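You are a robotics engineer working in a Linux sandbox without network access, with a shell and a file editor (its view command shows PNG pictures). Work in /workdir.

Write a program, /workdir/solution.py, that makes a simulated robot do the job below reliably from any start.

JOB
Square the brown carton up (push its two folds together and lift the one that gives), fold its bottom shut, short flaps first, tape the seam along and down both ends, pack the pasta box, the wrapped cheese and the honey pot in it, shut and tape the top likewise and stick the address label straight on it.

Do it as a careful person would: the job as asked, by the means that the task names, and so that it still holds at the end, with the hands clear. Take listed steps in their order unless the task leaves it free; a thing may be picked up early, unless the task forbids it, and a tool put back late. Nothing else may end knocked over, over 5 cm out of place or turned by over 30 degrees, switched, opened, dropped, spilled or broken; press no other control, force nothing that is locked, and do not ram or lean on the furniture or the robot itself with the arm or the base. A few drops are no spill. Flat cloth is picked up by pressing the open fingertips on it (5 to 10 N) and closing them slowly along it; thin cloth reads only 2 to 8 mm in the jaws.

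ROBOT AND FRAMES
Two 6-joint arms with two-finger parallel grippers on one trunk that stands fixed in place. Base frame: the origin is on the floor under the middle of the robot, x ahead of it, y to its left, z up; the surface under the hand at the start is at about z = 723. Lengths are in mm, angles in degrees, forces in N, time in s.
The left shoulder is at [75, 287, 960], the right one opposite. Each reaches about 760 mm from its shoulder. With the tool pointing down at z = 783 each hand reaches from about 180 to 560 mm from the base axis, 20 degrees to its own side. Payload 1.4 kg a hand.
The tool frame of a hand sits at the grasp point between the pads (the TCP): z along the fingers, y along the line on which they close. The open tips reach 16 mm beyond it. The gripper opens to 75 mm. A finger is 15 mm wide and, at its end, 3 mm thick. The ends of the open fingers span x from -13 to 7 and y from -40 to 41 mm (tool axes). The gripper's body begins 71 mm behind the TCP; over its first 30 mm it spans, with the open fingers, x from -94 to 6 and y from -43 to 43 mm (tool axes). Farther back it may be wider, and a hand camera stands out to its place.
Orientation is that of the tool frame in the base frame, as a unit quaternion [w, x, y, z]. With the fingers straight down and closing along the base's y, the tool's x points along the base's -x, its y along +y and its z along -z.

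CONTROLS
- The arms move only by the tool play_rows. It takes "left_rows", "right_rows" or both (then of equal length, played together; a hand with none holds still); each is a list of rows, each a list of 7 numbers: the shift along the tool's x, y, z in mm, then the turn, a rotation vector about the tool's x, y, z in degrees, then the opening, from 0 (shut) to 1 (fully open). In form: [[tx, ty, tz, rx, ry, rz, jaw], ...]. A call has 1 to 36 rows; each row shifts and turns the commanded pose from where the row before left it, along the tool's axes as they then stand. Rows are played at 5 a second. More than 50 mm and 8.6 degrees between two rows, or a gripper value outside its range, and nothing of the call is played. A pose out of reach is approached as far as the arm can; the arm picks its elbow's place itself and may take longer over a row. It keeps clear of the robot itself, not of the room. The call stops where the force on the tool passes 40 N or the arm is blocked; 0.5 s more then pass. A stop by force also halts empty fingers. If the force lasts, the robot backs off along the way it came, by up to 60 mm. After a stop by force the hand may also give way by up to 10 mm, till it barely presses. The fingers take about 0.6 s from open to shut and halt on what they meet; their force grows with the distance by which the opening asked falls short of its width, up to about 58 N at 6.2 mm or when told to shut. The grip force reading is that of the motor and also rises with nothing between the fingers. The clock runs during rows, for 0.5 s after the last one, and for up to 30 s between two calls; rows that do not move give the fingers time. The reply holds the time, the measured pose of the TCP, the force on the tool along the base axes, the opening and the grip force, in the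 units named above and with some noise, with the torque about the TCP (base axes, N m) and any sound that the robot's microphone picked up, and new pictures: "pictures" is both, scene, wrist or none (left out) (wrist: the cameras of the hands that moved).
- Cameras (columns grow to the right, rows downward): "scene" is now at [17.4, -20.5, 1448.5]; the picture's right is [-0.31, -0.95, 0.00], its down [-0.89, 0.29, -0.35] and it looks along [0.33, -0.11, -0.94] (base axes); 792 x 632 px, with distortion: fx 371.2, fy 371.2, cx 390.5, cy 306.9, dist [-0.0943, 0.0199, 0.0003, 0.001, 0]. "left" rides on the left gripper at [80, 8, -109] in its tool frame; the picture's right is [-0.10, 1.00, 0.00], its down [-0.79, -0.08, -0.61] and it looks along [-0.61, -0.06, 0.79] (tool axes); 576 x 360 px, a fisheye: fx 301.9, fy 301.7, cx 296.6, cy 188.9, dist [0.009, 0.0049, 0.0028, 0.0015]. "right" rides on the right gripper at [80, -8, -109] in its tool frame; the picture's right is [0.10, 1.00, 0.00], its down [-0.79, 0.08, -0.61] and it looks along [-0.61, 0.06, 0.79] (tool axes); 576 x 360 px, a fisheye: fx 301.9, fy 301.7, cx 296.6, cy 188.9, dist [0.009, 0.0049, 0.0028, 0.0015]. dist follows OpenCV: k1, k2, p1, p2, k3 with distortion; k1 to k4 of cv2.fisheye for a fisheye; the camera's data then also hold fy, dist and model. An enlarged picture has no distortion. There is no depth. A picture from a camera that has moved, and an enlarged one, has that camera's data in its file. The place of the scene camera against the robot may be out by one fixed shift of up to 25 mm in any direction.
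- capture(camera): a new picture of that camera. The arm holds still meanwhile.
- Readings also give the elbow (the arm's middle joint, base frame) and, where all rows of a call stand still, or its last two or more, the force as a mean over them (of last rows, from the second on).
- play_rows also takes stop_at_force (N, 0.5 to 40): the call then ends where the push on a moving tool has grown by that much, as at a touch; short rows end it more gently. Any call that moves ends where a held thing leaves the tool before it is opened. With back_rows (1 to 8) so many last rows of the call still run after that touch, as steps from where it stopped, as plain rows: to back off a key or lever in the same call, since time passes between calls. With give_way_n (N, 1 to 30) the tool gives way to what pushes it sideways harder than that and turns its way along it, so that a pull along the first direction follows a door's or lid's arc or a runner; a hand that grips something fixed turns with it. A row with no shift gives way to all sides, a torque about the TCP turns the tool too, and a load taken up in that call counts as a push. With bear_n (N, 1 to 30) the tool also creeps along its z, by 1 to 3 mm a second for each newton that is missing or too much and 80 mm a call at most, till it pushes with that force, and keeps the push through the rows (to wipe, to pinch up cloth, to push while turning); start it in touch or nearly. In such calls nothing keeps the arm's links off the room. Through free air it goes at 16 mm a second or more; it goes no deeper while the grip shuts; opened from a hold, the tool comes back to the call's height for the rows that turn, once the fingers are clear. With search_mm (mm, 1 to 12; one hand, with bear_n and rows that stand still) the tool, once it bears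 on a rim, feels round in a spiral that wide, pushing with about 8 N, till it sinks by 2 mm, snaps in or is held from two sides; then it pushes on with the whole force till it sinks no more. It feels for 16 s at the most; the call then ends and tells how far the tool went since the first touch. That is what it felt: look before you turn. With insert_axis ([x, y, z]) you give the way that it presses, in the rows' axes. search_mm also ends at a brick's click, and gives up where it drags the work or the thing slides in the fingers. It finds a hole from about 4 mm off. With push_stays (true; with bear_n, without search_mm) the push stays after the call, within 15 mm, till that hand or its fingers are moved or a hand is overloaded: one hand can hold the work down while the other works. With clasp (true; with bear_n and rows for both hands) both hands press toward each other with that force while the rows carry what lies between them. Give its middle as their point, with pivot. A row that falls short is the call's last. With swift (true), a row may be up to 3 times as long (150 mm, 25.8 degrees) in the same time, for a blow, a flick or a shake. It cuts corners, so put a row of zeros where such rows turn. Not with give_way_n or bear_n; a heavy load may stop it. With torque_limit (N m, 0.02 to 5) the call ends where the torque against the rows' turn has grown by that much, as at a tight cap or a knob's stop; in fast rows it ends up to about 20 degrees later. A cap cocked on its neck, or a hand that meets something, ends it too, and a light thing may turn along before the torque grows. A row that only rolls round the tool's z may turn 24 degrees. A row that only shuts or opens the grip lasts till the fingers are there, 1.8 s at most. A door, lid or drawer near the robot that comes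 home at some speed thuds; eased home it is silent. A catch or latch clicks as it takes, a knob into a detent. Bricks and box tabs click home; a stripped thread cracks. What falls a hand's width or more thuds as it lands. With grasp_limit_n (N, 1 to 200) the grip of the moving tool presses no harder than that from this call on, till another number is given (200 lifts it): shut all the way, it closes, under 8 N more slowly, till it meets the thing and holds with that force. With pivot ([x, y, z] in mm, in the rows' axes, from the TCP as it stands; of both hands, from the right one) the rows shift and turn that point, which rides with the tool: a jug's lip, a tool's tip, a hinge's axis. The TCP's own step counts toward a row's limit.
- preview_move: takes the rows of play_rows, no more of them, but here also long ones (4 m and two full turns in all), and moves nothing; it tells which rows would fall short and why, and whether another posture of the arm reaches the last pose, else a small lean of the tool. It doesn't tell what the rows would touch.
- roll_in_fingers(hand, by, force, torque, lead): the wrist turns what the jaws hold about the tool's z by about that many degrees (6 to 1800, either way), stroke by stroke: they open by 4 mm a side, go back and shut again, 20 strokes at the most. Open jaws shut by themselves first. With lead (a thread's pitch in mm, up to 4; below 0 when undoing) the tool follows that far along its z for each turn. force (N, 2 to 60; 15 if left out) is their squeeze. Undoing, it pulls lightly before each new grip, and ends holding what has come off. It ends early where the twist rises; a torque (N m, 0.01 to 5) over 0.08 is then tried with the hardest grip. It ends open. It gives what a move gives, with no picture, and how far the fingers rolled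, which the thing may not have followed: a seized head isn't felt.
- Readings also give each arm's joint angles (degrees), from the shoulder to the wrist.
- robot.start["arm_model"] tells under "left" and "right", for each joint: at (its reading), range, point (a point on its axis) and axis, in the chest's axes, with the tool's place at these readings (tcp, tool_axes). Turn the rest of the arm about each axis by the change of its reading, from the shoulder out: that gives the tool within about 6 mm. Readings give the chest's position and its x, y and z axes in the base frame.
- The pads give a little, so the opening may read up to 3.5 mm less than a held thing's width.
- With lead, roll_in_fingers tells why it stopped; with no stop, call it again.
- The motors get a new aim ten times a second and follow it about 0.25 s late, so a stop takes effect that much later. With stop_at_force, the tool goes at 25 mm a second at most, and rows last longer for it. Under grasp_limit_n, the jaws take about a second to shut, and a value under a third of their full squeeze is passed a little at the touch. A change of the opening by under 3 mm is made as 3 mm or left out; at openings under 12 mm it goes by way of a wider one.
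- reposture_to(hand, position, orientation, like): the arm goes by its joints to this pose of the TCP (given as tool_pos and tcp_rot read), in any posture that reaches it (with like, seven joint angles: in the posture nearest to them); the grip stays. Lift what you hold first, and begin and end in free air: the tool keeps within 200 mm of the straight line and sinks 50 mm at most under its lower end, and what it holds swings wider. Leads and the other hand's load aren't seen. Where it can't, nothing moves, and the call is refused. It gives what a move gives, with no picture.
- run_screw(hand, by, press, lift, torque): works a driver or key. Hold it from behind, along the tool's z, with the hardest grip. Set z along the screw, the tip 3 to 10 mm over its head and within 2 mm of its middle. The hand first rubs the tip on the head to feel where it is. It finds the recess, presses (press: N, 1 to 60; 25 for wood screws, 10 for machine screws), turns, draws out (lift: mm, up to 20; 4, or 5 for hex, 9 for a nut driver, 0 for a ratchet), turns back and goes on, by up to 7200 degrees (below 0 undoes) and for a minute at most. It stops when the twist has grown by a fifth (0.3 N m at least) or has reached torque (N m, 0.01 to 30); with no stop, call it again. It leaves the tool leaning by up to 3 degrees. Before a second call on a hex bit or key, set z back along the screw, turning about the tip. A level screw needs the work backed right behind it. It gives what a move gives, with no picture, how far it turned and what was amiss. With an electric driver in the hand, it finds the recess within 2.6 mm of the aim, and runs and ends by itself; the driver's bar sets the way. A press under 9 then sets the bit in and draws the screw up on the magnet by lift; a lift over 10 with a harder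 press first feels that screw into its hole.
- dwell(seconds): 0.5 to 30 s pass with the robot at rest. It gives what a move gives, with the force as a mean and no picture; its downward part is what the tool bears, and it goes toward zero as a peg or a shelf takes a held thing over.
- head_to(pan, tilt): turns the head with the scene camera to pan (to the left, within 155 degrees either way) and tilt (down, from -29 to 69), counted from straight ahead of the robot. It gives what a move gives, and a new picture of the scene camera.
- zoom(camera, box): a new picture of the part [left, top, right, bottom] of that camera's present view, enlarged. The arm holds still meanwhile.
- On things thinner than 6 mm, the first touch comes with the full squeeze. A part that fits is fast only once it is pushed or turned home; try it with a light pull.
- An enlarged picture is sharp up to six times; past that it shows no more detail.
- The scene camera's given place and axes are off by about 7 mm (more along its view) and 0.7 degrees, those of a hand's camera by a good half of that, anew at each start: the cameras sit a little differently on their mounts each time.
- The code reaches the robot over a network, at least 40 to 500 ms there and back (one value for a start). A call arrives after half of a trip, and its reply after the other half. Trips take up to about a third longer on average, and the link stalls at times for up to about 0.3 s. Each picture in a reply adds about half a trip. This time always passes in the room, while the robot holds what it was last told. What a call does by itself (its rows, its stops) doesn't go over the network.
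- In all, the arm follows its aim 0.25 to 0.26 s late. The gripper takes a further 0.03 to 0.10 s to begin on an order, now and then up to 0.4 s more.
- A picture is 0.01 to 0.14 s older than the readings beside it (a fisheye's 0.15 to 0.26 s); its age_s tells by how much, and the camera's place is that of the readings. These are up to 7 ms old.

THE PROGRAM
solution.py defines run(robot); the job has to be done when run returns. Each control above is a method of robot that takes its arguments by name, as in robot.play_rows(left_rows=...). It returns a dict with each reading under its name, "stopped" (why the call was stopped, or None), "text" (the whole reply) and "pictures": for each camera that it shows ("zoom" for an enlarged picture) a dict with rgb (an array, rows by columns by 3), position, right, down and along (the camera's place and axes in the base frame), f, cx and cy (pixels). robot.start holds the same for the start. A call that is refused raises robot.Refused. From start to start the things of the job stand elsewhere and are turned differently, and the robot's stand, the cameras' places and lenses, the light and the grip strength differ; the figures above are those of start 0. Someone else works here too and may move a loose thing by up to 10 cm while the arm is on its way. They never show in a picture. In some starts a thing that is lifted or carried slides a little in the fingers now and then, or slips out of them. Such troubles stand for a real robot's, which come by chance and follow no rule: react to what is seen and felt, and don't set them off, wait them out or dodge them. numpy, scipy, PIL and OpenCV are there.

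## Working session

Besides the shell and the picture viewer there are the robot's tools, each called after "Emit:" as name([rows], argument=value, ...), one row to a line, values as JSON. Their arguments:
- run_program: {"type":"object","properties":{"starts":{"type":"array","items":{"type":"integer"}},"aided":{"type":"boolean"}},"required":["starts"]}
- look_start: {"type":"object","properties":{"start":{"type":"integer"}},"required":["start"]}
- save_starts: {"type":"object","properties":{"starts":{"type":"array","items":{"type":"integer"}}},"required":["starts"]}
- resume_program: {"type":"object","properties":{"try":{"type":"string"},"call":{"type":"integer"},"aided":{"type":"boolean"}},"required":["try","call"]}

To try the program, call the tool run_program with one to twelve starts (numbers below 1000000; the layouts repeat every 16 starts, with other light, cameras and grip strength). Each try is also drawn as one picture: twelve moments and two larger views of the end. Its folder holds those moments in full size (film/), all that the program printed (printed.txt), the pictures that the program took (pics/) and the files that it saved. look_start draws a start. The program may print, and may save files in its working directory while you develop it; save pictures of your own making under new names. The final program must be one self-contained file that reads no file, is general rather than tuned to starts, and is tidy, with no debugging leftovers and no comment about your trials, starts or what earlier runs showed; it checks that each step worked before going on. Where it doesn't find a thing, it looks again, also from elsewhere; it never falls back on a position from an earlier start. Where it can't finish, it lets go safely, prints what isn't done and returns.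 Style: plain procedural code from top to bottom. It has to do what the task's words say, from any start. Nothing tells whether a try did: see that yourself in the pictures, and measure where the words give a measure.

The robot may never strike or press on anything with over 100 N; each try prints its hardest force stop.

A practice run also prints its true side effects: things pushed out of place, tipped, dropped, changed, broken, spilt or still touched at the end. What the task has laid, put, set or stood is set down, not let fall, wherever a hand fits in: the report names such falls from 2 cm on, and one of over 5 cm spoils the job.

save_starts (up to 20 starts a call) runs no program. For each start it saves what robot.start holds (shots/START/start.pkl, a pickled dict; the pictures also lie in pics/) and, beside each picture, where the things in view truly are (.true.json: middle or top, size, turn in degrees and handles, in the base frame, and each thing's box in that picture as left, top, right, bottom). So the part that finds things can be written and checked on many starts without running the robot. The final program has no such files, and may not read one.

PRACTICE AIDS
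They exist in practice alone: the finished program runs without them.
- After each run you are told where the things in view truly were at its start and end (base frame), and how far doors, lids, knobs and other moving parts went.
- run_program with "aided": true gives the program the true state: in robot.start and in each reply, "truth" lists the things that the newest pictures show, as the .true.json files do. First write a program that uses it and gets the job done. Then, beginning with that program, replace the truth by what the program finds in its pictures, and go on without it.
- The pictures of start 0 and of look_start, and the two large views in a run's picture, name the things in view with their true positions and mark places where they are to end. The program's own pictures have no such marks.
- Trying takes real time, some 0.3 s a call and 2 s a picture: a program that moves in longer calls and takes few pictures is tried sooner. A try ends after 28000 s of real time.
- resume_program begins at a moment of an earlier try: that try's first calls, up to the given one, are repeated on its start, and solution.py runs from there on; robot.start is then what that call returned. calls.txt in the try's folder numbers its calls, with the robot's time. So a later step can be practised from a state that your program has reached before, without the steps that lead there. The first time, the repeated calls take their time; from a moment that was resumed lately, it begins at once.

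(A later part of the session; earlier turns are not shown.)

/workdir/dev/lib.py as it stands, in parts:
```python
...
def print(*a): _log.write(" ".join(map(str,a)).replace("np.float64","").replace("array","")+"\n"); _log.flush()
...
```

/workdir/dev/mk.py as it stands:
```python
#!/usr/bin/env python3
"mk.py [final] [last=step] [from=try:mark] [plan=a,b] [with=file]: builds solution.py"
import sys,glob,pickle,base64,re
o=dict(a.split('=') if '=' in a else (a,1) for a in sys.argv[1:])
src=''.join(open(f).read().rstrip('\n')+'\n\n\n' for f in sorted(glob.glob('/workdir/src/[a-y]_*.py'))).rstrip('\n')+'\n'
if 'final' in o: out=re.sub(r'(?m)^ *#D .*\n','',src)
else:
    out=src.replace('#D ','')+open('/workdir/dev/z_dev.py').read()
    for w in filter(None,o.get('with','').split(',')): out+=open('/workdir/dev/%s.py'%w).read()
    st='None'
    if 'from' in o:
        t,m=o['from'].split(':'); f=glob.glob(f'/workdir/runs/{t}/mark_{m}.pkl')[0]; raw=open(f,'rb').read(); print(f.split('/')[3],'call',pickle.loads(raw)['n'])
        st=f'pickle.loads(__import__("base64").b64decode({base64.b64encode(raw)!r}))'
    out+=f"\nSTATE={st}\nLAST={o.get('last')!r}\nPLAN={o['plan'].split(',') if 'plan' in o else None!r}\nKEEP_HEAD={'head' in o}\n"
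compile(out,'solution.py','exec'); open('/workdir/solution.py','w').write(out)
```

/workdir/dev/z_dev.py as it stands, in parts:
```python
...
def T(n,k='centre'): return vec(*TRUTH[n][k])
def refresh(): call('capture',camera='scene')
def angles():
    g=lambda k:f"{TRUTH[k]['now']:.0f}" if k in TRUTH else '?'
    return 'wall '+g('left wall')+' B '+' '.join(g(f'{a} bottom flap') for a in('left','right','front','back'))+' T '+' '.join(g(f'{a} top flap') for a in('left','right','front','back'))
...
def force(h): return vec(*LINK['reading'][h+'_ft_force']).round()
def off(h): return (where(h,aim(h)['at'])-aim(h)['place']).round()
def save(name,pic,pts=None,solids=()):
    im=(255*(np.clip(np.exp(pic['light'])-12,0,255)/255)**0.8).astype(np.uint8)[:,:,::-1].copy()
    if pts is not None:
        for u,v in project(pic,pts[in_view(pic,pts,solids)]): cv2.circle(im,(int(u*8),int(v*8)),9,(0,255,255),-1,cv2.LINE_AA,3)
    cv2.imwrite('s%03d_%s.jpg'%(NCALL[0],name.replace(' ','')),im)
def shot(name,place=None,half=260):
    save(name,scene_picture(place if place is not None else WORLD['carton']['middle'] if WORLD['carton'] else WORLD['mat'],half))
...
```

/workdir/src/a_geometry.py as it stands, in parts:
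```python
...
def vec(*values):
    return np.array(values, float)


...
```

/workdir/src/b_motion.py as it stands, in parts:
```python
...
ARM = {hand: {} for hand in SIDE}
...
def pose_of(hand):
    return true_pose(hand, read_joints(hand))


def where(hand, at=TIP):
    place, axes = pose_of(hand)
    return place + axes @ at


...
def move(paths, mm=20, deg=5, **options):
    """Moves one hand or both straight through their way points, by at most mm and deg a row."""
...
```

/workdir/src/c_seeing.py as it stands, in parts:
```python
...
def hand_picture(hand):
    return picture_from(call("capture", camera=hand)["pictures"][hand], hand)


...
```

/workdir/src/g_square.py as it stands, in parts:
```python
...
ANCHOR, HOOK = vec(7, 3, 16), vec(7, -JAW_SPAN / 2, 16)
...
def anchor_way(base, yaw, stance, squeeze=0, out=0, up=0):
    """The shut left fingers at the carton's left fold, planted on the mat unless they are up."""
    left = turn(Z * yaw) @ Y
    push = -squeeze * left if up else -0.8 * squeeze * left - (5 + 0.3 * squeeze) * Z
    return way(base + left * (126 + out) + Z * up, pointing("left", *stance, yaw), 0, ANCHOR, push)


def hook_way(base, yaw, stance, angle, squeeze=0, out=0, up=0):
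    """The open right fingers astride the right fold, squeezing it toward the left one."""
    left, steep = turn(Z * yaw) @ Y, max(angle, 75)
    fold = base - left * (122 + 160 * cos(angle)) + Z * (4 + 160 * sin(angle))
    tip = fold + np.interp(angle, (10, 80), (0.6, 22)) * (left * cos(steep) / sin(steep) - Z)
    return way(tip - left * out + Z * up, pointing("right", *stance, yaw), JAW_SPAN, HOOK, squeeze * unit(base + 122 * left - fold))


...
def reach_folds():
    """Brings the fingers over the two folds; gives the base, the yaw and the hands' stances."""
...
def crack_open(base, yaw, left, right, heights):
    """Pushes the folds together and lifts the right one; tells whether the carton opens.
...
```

```bash
cd /workdir && for s in 0 5 9 12; do echo "== $s"; grep -v "saw" runs/075_start$s/log.txt | cut -c1-190 | head -c 3800; done
```

```text
== 0
  flat [ 347.8 -122.7] -0.8 0.91 1.00 158
  cal 20 10 [ 364.1 -117.3  723. ] 0.5 
   [-0.5  0.6 -0.   1.6 -1.5 -1.4  6.6 -2.2 -5.2  0.3 -1.1  1.5 -0.6 -5.4  0.1 -0.2  0. ] 
   [-0.  -0.5  0.6 -2.2  0.8 -1.4 -7.4  1.8 -3.8 -0.  -0.8 -5.1  1.9 -1.8  0.1 -0.1 -0.1]
MARK calibrate 52 t 114
MARK survey 63 t 123
  flat [ 357.9 -117.7] -0.3 0.91 1.00 158
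  folds -25 {'left': (([10., 15.,  0.]), 8), 'right': (([20., 15.,  0.]), 8)}
  flat [ 357.9 -117.6] -0.3 0.92 0.92 150
  sq #73 0.0 2 7 [-5.  5. -3.] [-1. 14.  0.] 399.1 [-3. -2. -0.] | [ 357. -106.  730.] yaw 89 wall 2 B 0 -0 0 0 T 0 -0 0 0
  sq #75 0.0 2 29 [-4.  1. -2.] [-5. 20.  0.] 389.2 [  2. -19.   2.] | [ 356. -106.  730.] yaw 89 wall 2 B 0 -0 0 0 T 0 -0 0 0
  sq #77 0.0 10 29 [-4.  1. -2.] [-6. 20. -2.] 388.2 [ -0. -22.  -2.] | [ 356. -106.  740.] yaw 88 wall 9 B 0 -0 0 0 T 0 -0 0 0
  sq #79 0.0 27 12 [-4.  5. -3.] [ 0. 11. -1.] 389.2 [  1. -12.  -2.] | [ 358. -100.  760.] yaw 89 wall 25 B 0 -0 0 0 T 0 -0 0 0
  TEXT 80 stopped in row 20 (right hand): the force on the tool passed its limit at 40 N (the readings are from after the stop); the commanded pose is now the measured on
FAILED square_up 80 stopped in row 20 (right hand): the force on the tool passed its limit at 40 N (the readings are from after the stop); the commanded pose is now the measured one
  fail #81 | [360. -52. 804.] yaw 89 wall 74 B 0 -0 0 0 T 0 -0 0 0
== 5
  flat [383.9 -73. ] 20.8 0.87 0.64 158
  cal 20 10 [409.8 -20.7 723. ] 0.2 
   [-0.2  0.4  0.3 -0.  -2.2  1.3  2.3 -0.1 -2.1  0.2 -0.5  2.3 -0.4 -8.8 -0.1 -0.5 -0. ] 
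   [-0.4  0.1  0.7 -0.3  0.8 -0.9 -1.8 -1.3 -1.8 -0.  -0.7 -5.9 -2.4  2.9 -0.   0.   0.1]
MARK calibrate 52 t 118
MARK survey 63 t 128
  flat [377.  -54.9] 20.9 0.87 0.64 158
  folds 25 {'left': (([10., 25.,  0.]), 14), 'right': (([20., 15.,  0.]), 7)}
  flat [377.  -54.9] 20.9 0.86 0.65 152
  sq #73 0.0 2 7 [-8.  4. -4.] [-8. 12. -2.] 400.0 [ 4. -4.  0.] | [372. -40. 730.] yaw -69 wall 2 B 0 -0 0 0 T 0 -0 0 0
  sq #75 0.0 2 29 [-5.  1. -2.] [-14.  19.  -2.] 388.1 [ 12. -19.   3.] | [372. -40. 730.] yaw -69 wall 2 B 0 -0 0 0 T 0 -0 0 0
  sq #77 0.0 10 29 [-5.  1. -2.] [-16.  18.  -7.] 386.8 [ 14. -24.  -2.] | [370. -40. 738.] yaw -69 wall 8 B 0 -0 0 0 T 0 -0 0 0
  sq #79 0.0 27 12 [-7.  3. -3.] [-9.  9. -5.] 389.0 [ 11. -10.  -0.] | [369. -34. 760.] yaw -69 wall 24 B 0 -0 0 0 T 0 -0 0 0
  open #81 [-7.  4. -4.] [ 8. -3.  9.] | [355.  20. 810.] yaw -69 wall 79 B 0 -0 0 0 T 0 -0 4 0
  carried #83 [450.   0. 723.] [-15.  28.  -9.] [ 8. 15. 11.] | [423.  26. 810.] yaw 84 wall 79 B 0 -0 0 0 T 2 -0 3 0
  leant #89 132 [-17. -24. -17.] [-2. -2.  1.] | [420.  78. 766.] yaw 81 wall 29 B 1 -0 0 0 T 2 -0 -0 0
  carton #93 [436. -17. 807.] yaw -9 sh -3 [-0.  1.  0.  0.] 0.28 0.29 | [420.  78. 766.] yaw 81 wall 29 B 1 -0 0 0 T 2 -0 -0 0
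FAILED square_up 93 the carton is not as it should be
  fail #94 | [420.  78. 766.] yaw 81 wall 29 B 1 -0 0 0 T 2 -0 -0 0
== 9
  flat [467.   93.2] 9.0 0.86 0.57 158
  cal 20 10 [504.2  80.5 723. ] -0.0 
   [ 0.1  0.7 -0.4  1.2 -0.2  2.7 -2.   0.4 -3.1 -0.1 -0.6  2.6 -1.9 -7.2 -0.2  0.   0. ] 
   [-0.   0.8  0.5  1.3  0.5 -2.5  1.4  0.7 -1.1 -0.2 -1.  -0.4 -5.1  1.2 -0.  -0.1  0.1]
MARK calibrate 52 t 125
MARK survey 63 t 137
  flat [473.9  79.9] 9.0 0.86 0.57 158
  folds -10 {'left': (([10., 25.,  0.]), 20), 'right': (([10., 15.,  0.]), 7)}
  flat [474.   79.9] 9.0 0.85 0.56 148
  sq #79 0.0 2 7 [-6. -1. -3.] [-1. 23.  2.] 385.2 [ 5.  1. -0.] | [478.  88. 730.] yaw -81 wall 2 B 0 -0 0 0 T 0 -0 0 0
  sq #84 -1.5 2 7 [-6. -8. -1.] [ 2. 23.  5.] 379.3 [-8. -2.  1.] | [480.  81. 730.] yaw -80 wall 2 B 0 -0 0 0 T 0 -0 0 0
  sq #91 -3.0 2 7 [-4. -2. -2.] [2. 9. 2.] 397.3 [ 2. -4.  2.] | [479.  86. 730.] yaw -80 wall 2 B 0 -0 0 0 T 0 -0 0 0
  sq #93 -3.0 2 29 [-5. -7. -3.] [ 3. 19.  4.] 383.3 [  2. -23.   1.] | [481.  87. 730.] yaw -79 wall 2 B 0 -0 0 0 T 0 -0 0 0
  sq #95 -3.0 10 29 [-5. -7. -3.] [ 5. 19. -2.] 382.2 [  4. -23.  -2.] | [482.  88. 738.] yaw -79 wall 8 B 0 -0 0 0 T 0 -0 0 0
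  sq #97 -3.0 27 12 [-5. -4. -3.] [ 7.  7. -4.] 386.2 [  4. -10.  -1.] | [480.  93. 757.] yaw -79 wall 22 B 0 -0 0 0 T 0 -0 0 0
  open #99 [-4. -2. -2.] [-2. 19. 16.] | [466. 165. 808.] yaw -80 wall 91 B 0 -0 0 0 T 0 -0 0 0
  carried #101 [465.   0. 723.] [-2. 14. -2.] [31. 15. 15.] | [496.  13. 812.] yaw 88 wall 85 B 0 -0 0 0 T 1 -0 0 0
  leant #107 132 [14. 27.  8.] [-1.  5. 20.] | [497.  65. 783.] yaw 88 wall 135 B 0 -0 0 0 T 1 -0 0 0
  carton #111 [487. -20. 807.] yaw -1 sh 3 [-1. -2. -2.  0.] 0.75 0.75 | [494. -15. 806.] yaw 89 wall 93 B 0 -0 0 0 T 1 -0 0 0
MARK square_up 112 t 245
  tumble ('left', (-10.0), 70, 25) 8
  still 0.79 169 [ 0.1 -0.3 -0. ]
  pinch #118 2.9 [2. 1. 2.] | [526. -16. 833.] yaw 88 wall 90 B 0 -0 0 -6 T 1 -0 0 0
  carried #122 2.9 [-0.  0. -1.] | [490.  -2. 851.] yaw -90 wall 90 B 0 -0 0 -2 T 1 -0 0 0
  carton #127 [438.  -1. 854.] yaw 90 sh 1 [-1. -1.  2. -2.] 0.76 0.76 | [444.   3. 854.] yaw -90 wall 89 B 0 -0 0 0 T 1 -0 2 0
MARK stand_up 128 t 291
  still 0.75 170 [ 0.1 -0.   0. ]
  fold #135 32 [ 2. -0. -1.] [ 2. -0. -0.] | [445.   2. 854.] yaw 89 wall 89 B 28 27 0 0 T 1 -0 1 0
  fold #137 96 [-3. 16. -5.] [ -5. -18.  -6.] | [446.   3. 854.] yaw 89 wall 88 B 101 102 0 0 T 1 -0 -0 0
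  fold #139 160 [-1.  1. -1.] [-2. -1. -2.] | [446.   3. 854.] yaw 89 wall 88 B 159 159 0 0 T 1 -0 -0 0
  held #141 [-1.  4. -3.] [-1. -4. -3.] | [446.   3. 854.] yaw 89 wall 88 B 162 162 0 0 T 1 -0 -0 0
  carton #145 [441.  -1. 854.] yaw 90 sh 1 [96. 96.  1. -2.] 0.69 0.69 | [447.   2. 854.] yaw 89 wall 88 B 99 99 0 0 T 1 -0 -0 2
  swing (-10, 60) 11
  still 0.70 170 [-0.1  0.   0. ]
  pinch #150 2.9 [0. 1. 3.] | [447.   2. 854.] yaw -90 wall 88 B 99 99 0 -1 T 1 -0 -0 2
  carton #156 [421.  26. 854.] yaw 20 sh -2 [99. 97.  1. -1.] 0.71 0.71 | [426.  29. 854.] yaw 20 wall 92 B 99 99 0 -1 T 1 -0 1 1
  still 0.72 188 [-0.1 -0.1  0. ]
  fold #163 10 [-3.  2. -2.] [-0. -4. -3.] | [427.  28. 854.] yaw 20 wall 92 B 99 99 4 4 T 1 -0 1 1
  fold #165 50 [-14.  13. -10.] [  1. -17. -11.] | [428.  28. 854.] yaw 20 wall 92 B 99 99 41 41 T 1 -0 1 1
  fold #167 90 [-11.   7.  -5.] [ -1. -12.  -5.] | [428.  28. 854.] yaw 20 wall 92 B 99 99 91 91 T 1 -0 0 2
  held #169 [-11.   6.  -5.] [ -1. -11.  -5.] | [428.  28. 854.] yaw 20 wall 92 B 99 99 91 91 T 1 -0 0 2
  carton #173 [423.  25. 854.] yaw 21 sh -1 [92. 96. 56. 53.] 0.69 0.69 | [428.  28. 854.] yaw 20 wall 92 B 99 99 54 54 T 1 -0 0 2
MARK fold_bottom 174 t 446
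END
== 12
  flat [473.2  -3.3] 3.0 0.93 0.60 158
  cal 20 10 [512.5 -16.8 723. ] -0.2 
   [ 0.2  0.7  0.3 -0.6  1.4 -1.3 -0.9 -3.9 -3.1 -0.  -1.3  0.8 -2.4  3.  -0.  -0.1  0.1] 
   [ 0.5 -0.1  0.3  0.8  2.6 -3.6  2.2  4.8 -5.  -0.2 -0.8  2.1  0.5 -2.3 -0.1 -0.1 -0.1]
MARK calibrate 52 t 116
MARK survey 63 t 126
  flat [456.5 -14.1] 2.8 0.93 0.61 158
  folds -10 {'left': (([10., 25.,  0.]), 23), 'right': (([10., 15.,  0.]), 7)}
  flat [456.5 -14.2] 2.8 0.93 0.56 149
  sq #79 0.0 2 7 [-4.  1. -2.] [-3. 10.  0.] 398.9 [-5. -4.  1.] | [455.  -7. 730.] yaw -88 wall 2 B 0 -0 0 0 T 0 -0 0 0
  sq #81 0.0 2 29 [-5. -2. -2.] [-4. 18.  2.] 387.6 [  9. -24.  -2.] | [455.  -7. 730.] yaw -88 wall 2 B 0 -0 0 0 T 0 -0 0 0
  sq #83 0.0 10 29 [-5. -2. -2.] [-3. 18. -1.] 386.3 [  1. -26.  -2.] | [456.  -6. 739.] yaw -88 wall 9 B 0 -0 0 0 T 0 -0 0 0
  sq #85 0.0 27 12 [-4.  0. -2.] [-2.  8. -1.] 387.9 [  6. -11.  -0.] | [456.   0. 760.] yaw -88 wall 24 B 0 -0 0 0 T 0 -0 0 0
  open #87 [-3.  2. -2.] [-2. 18. 14.] | [452.  70. 808.] yaw -88 wall 90 B 0 -0 0 0 T 0 -0 0 0
  carried #89 [465.   0. 723.] [-12.  30.  -6.] [13. 17. 14.] | [477.  20. 808.] yaw 85 wall 79 B 0 -0 0 0 T 0 -0 0 0
  TEXT 93 stopped in row 12 (right hand): the force on the tool passed its limit at 42 N (the readings are from after the stop); the commanded pose is now the measured on
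FAILED square_up 93 stopped in row 12 (right hand): the force on the tool passed its limit at 42 N (the readings are from after the stop); the commanded pose is now the measured one
  fail #94 | [477.   9. 802.] yaw 85 wall 70 B 0 -0 0 0 T 0 -0 0 0
```

```bash
cd /workdir && cat dev/su.py | head -c 5000; python3 - <<'EOF'
from PIL import Image
import glob
a=[Image.open(glob.glob(f'/workdir/runs/075_start{s}/s*fail.jpg')[0]).resize((500,500)) for s in (0,12)]
o=Image.new('RGB',(1000,500)); [o.paste(i,(500*k,0)) for k,i in enumerate(a)]; o.save('/workdir/pics/m.png')
EOF
ls runs/075_start0/film | head -20
```

```text
def stand_path(c,yaw0,end,yaw1,off=0,psi=65,dip=15,depth=28,shear=0):
    "c: middle of the lying tube; yaw0: heading of its axis; end: middle of where it is to stand"
    def pose(t,yaw,mid,g,up=0,deep=depth,loose=0):
        A=rot(Z,yaw)@rot(Y,t); o=V(mid[0],mid[1],723+131*np.sin(np.radians(t))+84*np.cos(np.radians(t))+up)
        R=A@rot(Y,loose)@frame(rot(Z,psi)@X,-Z)
        return (o+A@V(-131+deep,off+shear*(1-t/90),82)-R@V(3,0,16),R,g/75)
    a=rot(Z,yaw0)@X; m=c+a*(131-156*np.cos(np.radians(dip+32.7)))
    p,R,j=pose(0,yaw0,c,50,0,depth,dip)
    W=[(p-R[:,2]*(depth+14)/np.cos(np.radians(psi))/np.cos(np.radians(dip))*1.0,R,j),(p,R,j),pose(dip/2,yaw0,(c+m)/2,20,0,depth,dip/2),pose(dip*0.7,yaw0,c+(m-c)*0.7,0,0,depth,dip*0.3)]
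    W2=[pose(t,yaw0+(yaw1-yaw0)*(t-dip)/(90-dip),m+(end-m)*min(1,(t-dip)/50),0,30) for t in np.linspace(dip,90,7)]
    return W,W2,pose(90,yaw1,end,0,0)
00_0s.png
01_9s.png
02_34s.png
03_46s.png
04_59s.png
05_81s.png
06_93s.png
07_120s.png
08_137s.png
09_145s.png
10_155s.png
11_158s.png
```

View /workdir/pics/m.png

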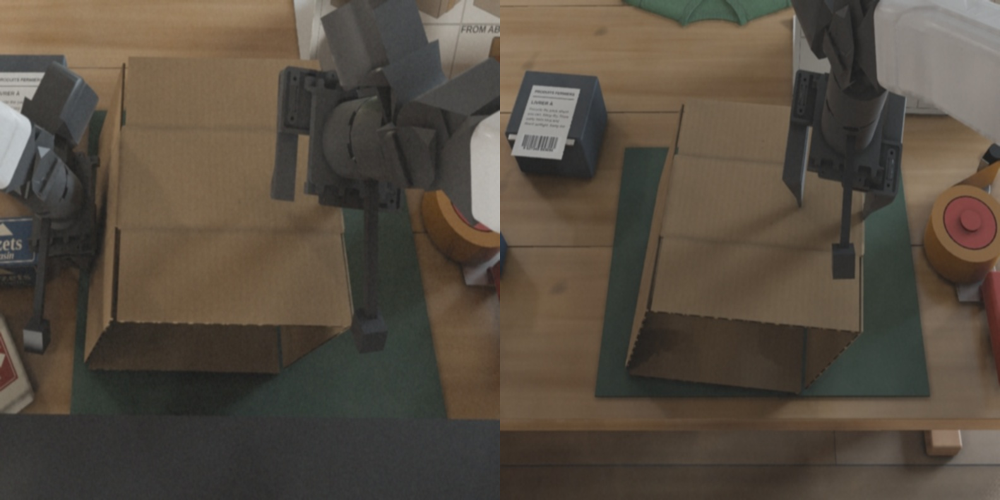

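```bash
cd /workdir && grep -n "def hook\|def hk\|132" dev/t3[5-9].py dev/t4*.py dev/fold.py dev/lib.py | head; python3 - <<'EOF'
from PIL import Image
import glob
fs=sorted(glob.glob('/workdir/runs/075_start12/film/*'))[-1:]+sorted(glob.glob('/workdir/runs/075_start0/film/*'))[-1:]
a=[Image.open(f) for f in fs]; print(a[0].size)
o=Image.new('RGB',(1200,450)); [o.paste(i.resize((600,450)),(600*k,0)) for k,i in enumerate(a)]; o.save('/workdir/pics/m.png')
EOF
tail -3 runs/075_start12/calls.txt | cut -c1-300
```

```text
(640, 400)
94 179.2 s capture
95 179.3 s zoom
96 182.2 s head_to
```

View /workdir/pics/m.png

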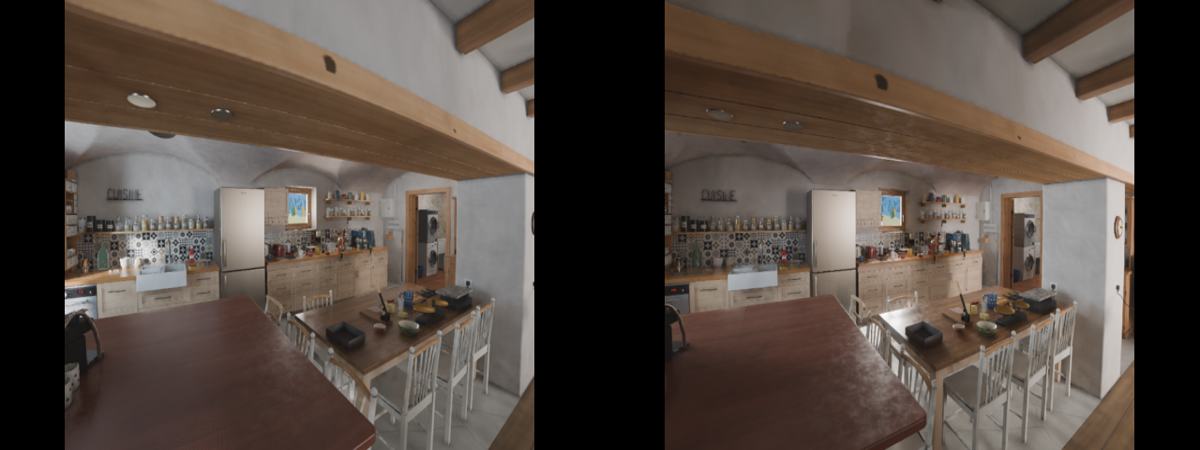

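```bash
cd /workdir && grep -ln "lean\|132" dev/t*.py | tr '\n' ' '; echo; grep -n "132" dev/t*.py | cut -c1-220 | head -8
```

```text
dev/t18.py dev/t19.py dev/t33.py dev/t41.py dev/t44.py dev/t45.py dev/t5.py dev/t8.py 
dev/t18.py:7:    play({'left':[L(132,120),L(132,15)],'right':[Rr(-291,120),Rr(-291,15)]})
dev/t18.py:8:    play({'left':[L(132,-9)],'right':[Rr(-291,-6)]},mm=8); zl,zr=tip('left')[2]-723,tip('right')[2]-723; print('touch',zl,zr,force('left'),force('right'))
dev/t19.py:9:    play({'left':[hi(L(132,25)),L(132,25),L(132,12)],'right':[hi(Rr(-292,25)),Rr(-292,25),Rr(-292,12)]})
dev/t33.py:17:    for k,w in enumerate((W(-140,-8,50),W(-150,0,52),W(-146,-14,54),W(-132,-28,54),W(-126,-45,54),W(-126,-62,54),W(-126,-62,42),W(-126,-62,32),W(-170,-50,36))):
dev/t5.py:8:        play({'left':[L(132,60),L(132,15)],'right':[Rr(-290,60),Rr(-290,15)]})
dev/t5.py:9:        play({'left':[L(132,-14)],'right':[Rr(-290,-10)]},mm=8); zl,zr=tip('left')[2]-720,tip('right')[2]-723; print('trial',k,'touch',zl,zr,force('left'),force('right'))
dev/t5.py:10:        play({'left':[L(132,zl+hl+3)],'right':[Rr(-290,zr+hr+3)]},mm=8)
dev/t5.py:11:        settle({'left':L(132,zl+hl)[0],'right':Rr(-290,zr+hr)[0]},3,Z); print(tip('left'),tip('right'))
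```

```bash
cd /workdir && grep -ln "wall" dev/t2*.py dev/t3*.py | tr '\n' ' '; echo; sed -n 1,40p dev/t21.py | cut -c1-260 | head -c 4500
```

```text
dev/t20.py dev/t21.py dev/t25.py dev/t27.py dev/t35.py dev/t37.py dev/t38.py dev/t39.py 
def carton():
    "centre and axes (bottom->top, left, back) from the truth"
    out={}
    for k in ('front bottom flap','front top flap','back bottom flap','back top flap','left bottom flap','right bottom flap'):
        if k in TRUTH: out[k]=(T(k,'pivot'),T(k,'axis'),TRUTH[k]['now'])
    return out
def rep(tag):
    e=TRUTH.get('back bottom flap'); print(tag,'back hinge',T('back bottom flap','pivot'),np.round(e['axis'],2).tolist(),'wall c',T('back wall'),'F',force('right'),'gap',gap('right')); flaps()
def main():
    call('head_to',pan=0,tilt=58)
    go('left',V(330,330,1000),DOWN,0)
    c=V(452,25,807)
    W,W2,F=stand_path(c,-1,V(450,0,0),-90,shear=-22)
    p,R,j=W[0]
    play({'right':[(V(330,-200,1010),R,j),(p+Z*30,R,j),W[0]]}); look('a0'); rep('a0')
    play({'right':W[1:3]},mm=10); look('a1'); rep('a1')
    play({'right':W[3:]},mm=8,deg=3,grasp_limit_n=30); look('a2'); rep('a2')
    for k,w in enumerate(W2):
        play({'right':[w]},mm=15,deg=4); look(f'b{k}'); rep(f'b{k}')
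    play({'right':[F]},mm=6); look('c0'); rep('c0')
    go('right',jaw=0.4); go('right',CMD['right'][0]+Z*70); look('c1'); rep('c1')
    mark('up')
```

```bash
cd /workdir && cat > dev/x2.py <<'EOF'
def rep(tag):
    p,R=pose_of('right'); refresh()
    print(tag,'outer',where('right',HOOK).round(),'inner',where('right',HOOK*vec(1,-1,1)).round(),'z',(R[:,2]*100).round(),'off',off('right'),force('right'),'top',T('back wall').round(),angles()[:9],'trim',ARM['right']['trim'])
def probe():
    base, yaw, left, right = reach_folds()
    crack_open(base, yaw, left, right, -1.5 * np.arange(6))
    for angle in range(35,86,10):
        n=np.interp(angle, (27, 85), (12, 8))
        move({"left": [anchor_way(base, yaw, left, n)],"right": [hook_way(base, yaw, right + X * angle / 11, angle, n)]}, mm=10, rest=0.6); rep(angle)
    for up in (4,8,12,16,20):
        move({"right": [hook_way(base, yaw, right + X * angle / 11, angle, n,up=up)]}, mm=10, rest=1); rep('up%d'%up)
    shot('a',half=200); save('h',hand_picture('right'))
EOF
python3 dev/mk.py from=075_start12:survey plan=probe with=x2
```

```text
075_start12 call 63
```

Emit:
resume_program(try="075_start12", call=63, aided=true)

```text
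start 12: the program ran to its end; ended at 178 s after 42 calls; force stops 0; side effects: parcel right is still touched; parcel back is still touched; parcel left is still touched; picture: runs/076_start12/film.png
truly, at the start (base frame, mm): brown carton middle [450.0, 67.0, 725.0], turned -87.0 degrees; pasta box middle [507.0, 426.0, 750.0], turned 89.0 degrees; brown carton inside top [406.0, 65.0, 806.0], turned -87.0 degrees; wrapped cheese middle [390.0, 324.0, 740.0], turned -136.0 degrees; honey pot middle [480.0, -476.0, 751.0], turned -87.0 degrees; address label middle [664.0, 313.0, 795.0], turned -95.0 degrees; brown carton left bottom flap middle [361.0, 102.0, 731.0], turned to 0.0 degrees (shut 90.0, open 0.0); brown carton left wall middle [448.0, 107.0, 731.0], turned to 2.0 degrees (shut 90.0, open 0.0); brown carton front bottom flap middle [359.0, 62.0, 725.0], turned to 0.0 degrees (shut 90.0, open 0.0); brown carton back bottom flap middle [368.0, -97.0, 734.0], turned to 0.0 degrees (shut 90.0, open 0.0); brown carton left top flap middle [535.0, 112.0, 731.0], turned to 0.0 degrees (shut 90.0, open 0.0); brown carton back wall middle [459.0, -92.0, 734.0], turned to 178.0 degrees (shut 90.0, open 0.0); brown carton front top flap middle [541.0, 72.0, 725.0], turned to 0.0 degrees (shut 90.0, open 0.0); brown carton back top flap middle [550.0, -88.0, 734.0], turned to 0.0 degrees (shut 90.0, open 0.0); label feeder middle [689.0, 310.0, 757.0], turned -95.0 degrees; red tape gun middle [489.0, -322.0, 749.0], turned 0.0 degrees
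truly, at the end (base frame, mm): brown carton middle [452.0, 71.0, 726.0], turned -87.0 degrees; pasta box middle [507.0, 426.0, 750.0], turned 89.0 degrees; brown carton inside top [407.0, 67.0, 808.0], turned -87.0 degrees; wrapped cheese middle [375.0, 417.0, 740.0], turned -134.0 degrees; honey pot middle [480.0, -476.0, 751.0], turned -87.0 degrees; address label middle [664.0, 313.0, 795.0], turned -95.0 degrees; brown carton left wall middle [445.0, 193.0, 809.0], turned to 91.3 degrees (shut 90.0, open 0.0); brown carton back wall middle [451.0, 72.0, 890.0], turned to 88.7 degrees (shut 90.0, open 0.0); brown carton left bottom flap middle [357.0, 188.0, 809.0], turned to 0.0 degrees (shut 90.0, open 0.0); brown carton right wall middle [459.0, -50.0, 807.0], turned to 91.3 degrees (shut 90.0, open 0.0); brown carton left top flap middle [532.0, 198.0, 809.0], turned to 0.0 degrees (shut 90.0, open 0.0); brown carton back bottom flap middle [360.0, 67.0, 890.0], turned to 0.0 degrees (shut 90.0, open 0.0); brown carton back top flap middle [543.0, 78.0, 890.0], turned to 0.0 degrees (shut 90.0, open 0.0); brown carton right bottom flap middle [371.0, -55.0, 807.0], turned to -0.0 degrees (shut 90.0, open 0.0); brown carton right top flap middle [546.0, -45.0, 807.0], turned to -0.0 degrees (shut 90.0, open 0.0); brown carton front bottom flap middle [360.0, 65.0, 726.0], turned to -0.0 degrees (shut 90.0, open 0.0)
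truly, parts that move: brown carton left bottom flap turns from 90 (shut) to 0 (open) degrees: 0 at the start, 0 to 0 on the way, 0 at the end; brown carton left wall turns from 90 (shut) to 0 (open) degrees: 2 at the start, 2 to 91.3 on the way, 91.3 at the end; brown carton front bottom flap turns from 90 (shut) to 0 (open) degrees: 0 at the start, 0 to 0 on the way, -0 at the end; brown carton back bottom flap turns from 90 (shut) to 0 (open) degrees: 0 at the start, 0 to 0 on the way, 0 at the end; brown carton left top flap turns from 90 (shut) to 0 (open) degrees: 0 at the start, 0 to 0 on the way, 0 at the end; brown carton back wall turns from 90 (shut) to 0 (open) degrees: 178 at the start, 88.7 to 178 on the way, 88.7 at the end; brown carton front top flap turns from 90 (shut) to 0 (open) degrees: 0 at the start, 0 to 0 on the way, -0 at the end; brown carton back top flap turns from 90 (shut) to 0 (open) degrees: 0 at the start, 0 to 0 on the way, 0 at the end
```

```bash
cd /workdir && ls runs | tail -1; cut -c1-200 runs/076*/log.txt | tail -13
```

```text
076_start12
35 outer [ 453. -182.  807.] inner [ 449. -110.  828.] z [ 20.  29. -94.] off [-2.  4. -4.] [  9. -10.   2.] top [457. -65. 809.] wall 30 B trim [-0.3  0.2  0.5 -0.8 -0.4  0.3]
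45 outer [ 452. -169.  824.] inner [448. -96. 843.] z [ 22.  26. -94.] off [-2. -2. -5.] [ -1. -13.   4.] top [457. -53. 827.] wall 38 B trim [-0.3  0.2  0.5 -0.8 -0.4  0.3]
55 outer [ 452. -155.  839.] inner [448. -82. 856.] z [ 24.  23. -94.] off [ -1. -10.  -5.] [ -1. -14.   8.] top [456. -40. 843.] wall 46 B trim [-0.3  0.2  0.5 -0.8 -0.4  0.3]
65 outer [ 450. -136.  853.] inner [447. -63. 869.] z [ 26.  21. -94.] off [ -1. -17.  -1.] [  5. -13.  15.] top [456. -22. 859.] wall 54 B trim [-0.3  0.2  0.5 -0.8 -0.4  0.3]
75 outer [ 449. -113.  866.] inner [445. -39. 880.] z [ 28.  20. -94.] off [ -1. -21.   5.] [  1. -13.  24.] top [454.   2. 873.] wall 64 B trim [-0.3  0.2  0.5 -0.8 -0.4  0.3]
85 outer [446. -49. 877.] inner [443.  21. 904.] z [ 28.  35. -89.] off [-3. 20. 13.] [-4. -6. 28.] top [451.  72. 890.] wall 91 B trim [-0.3  0.2  0.5 -0.8 -0.4  0.3]
up4 outer [447. -48. 879.] inner [443.  22. 906.] z [ 28.  36. -89.] off [-2. 21. 11.] [-6. -7. 25.] top [451.  72. 890.] wall 91 B trim [-0.3  0.2  0.5 -0.8 -0.4  0.3]
up8 outer [448. -48. 882.] inner [444.  22. 910.] z [ 28.  36. -89.] off [-2. 21. 10.] [-4. -4. 22.] top [451.  72. 890.] wall 91 B trim [-0.3  0.2  0.5 -0.8 -0.4  0.3]
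up12 outer [448. -48. 883.] inner [444.  22. 910.] z [ 28.  36. -89.] off [-1. 21.  7.] [ 1. -3. 18.] top [451.  72. 890.] wall 91 B trim [-0.3  0.2  0.5 -0.8 -0.4  0.3]
up16 outer [448. -47. 884.] inner [444.  23. 911.] z [ 28.  36. -89.] off [-1. 21.  4.] [-8. -7. 10.] top [451.  72. 890.] wall 91 B trim [-0.3  0.2  0.5 -0.8 -0.4  0.3]
up20 outer [448. -47. 885.] inner [445.  23. 911.] z [ 28.  35. -89.] off [-1. 21.  1.] [-9. -7.  5.] top [451.  72. 890.] wall 91 B trim [-0.3  0.2  0.5 -0.8 -0.4  0.3]
MARK probe 104 t 175
END
```

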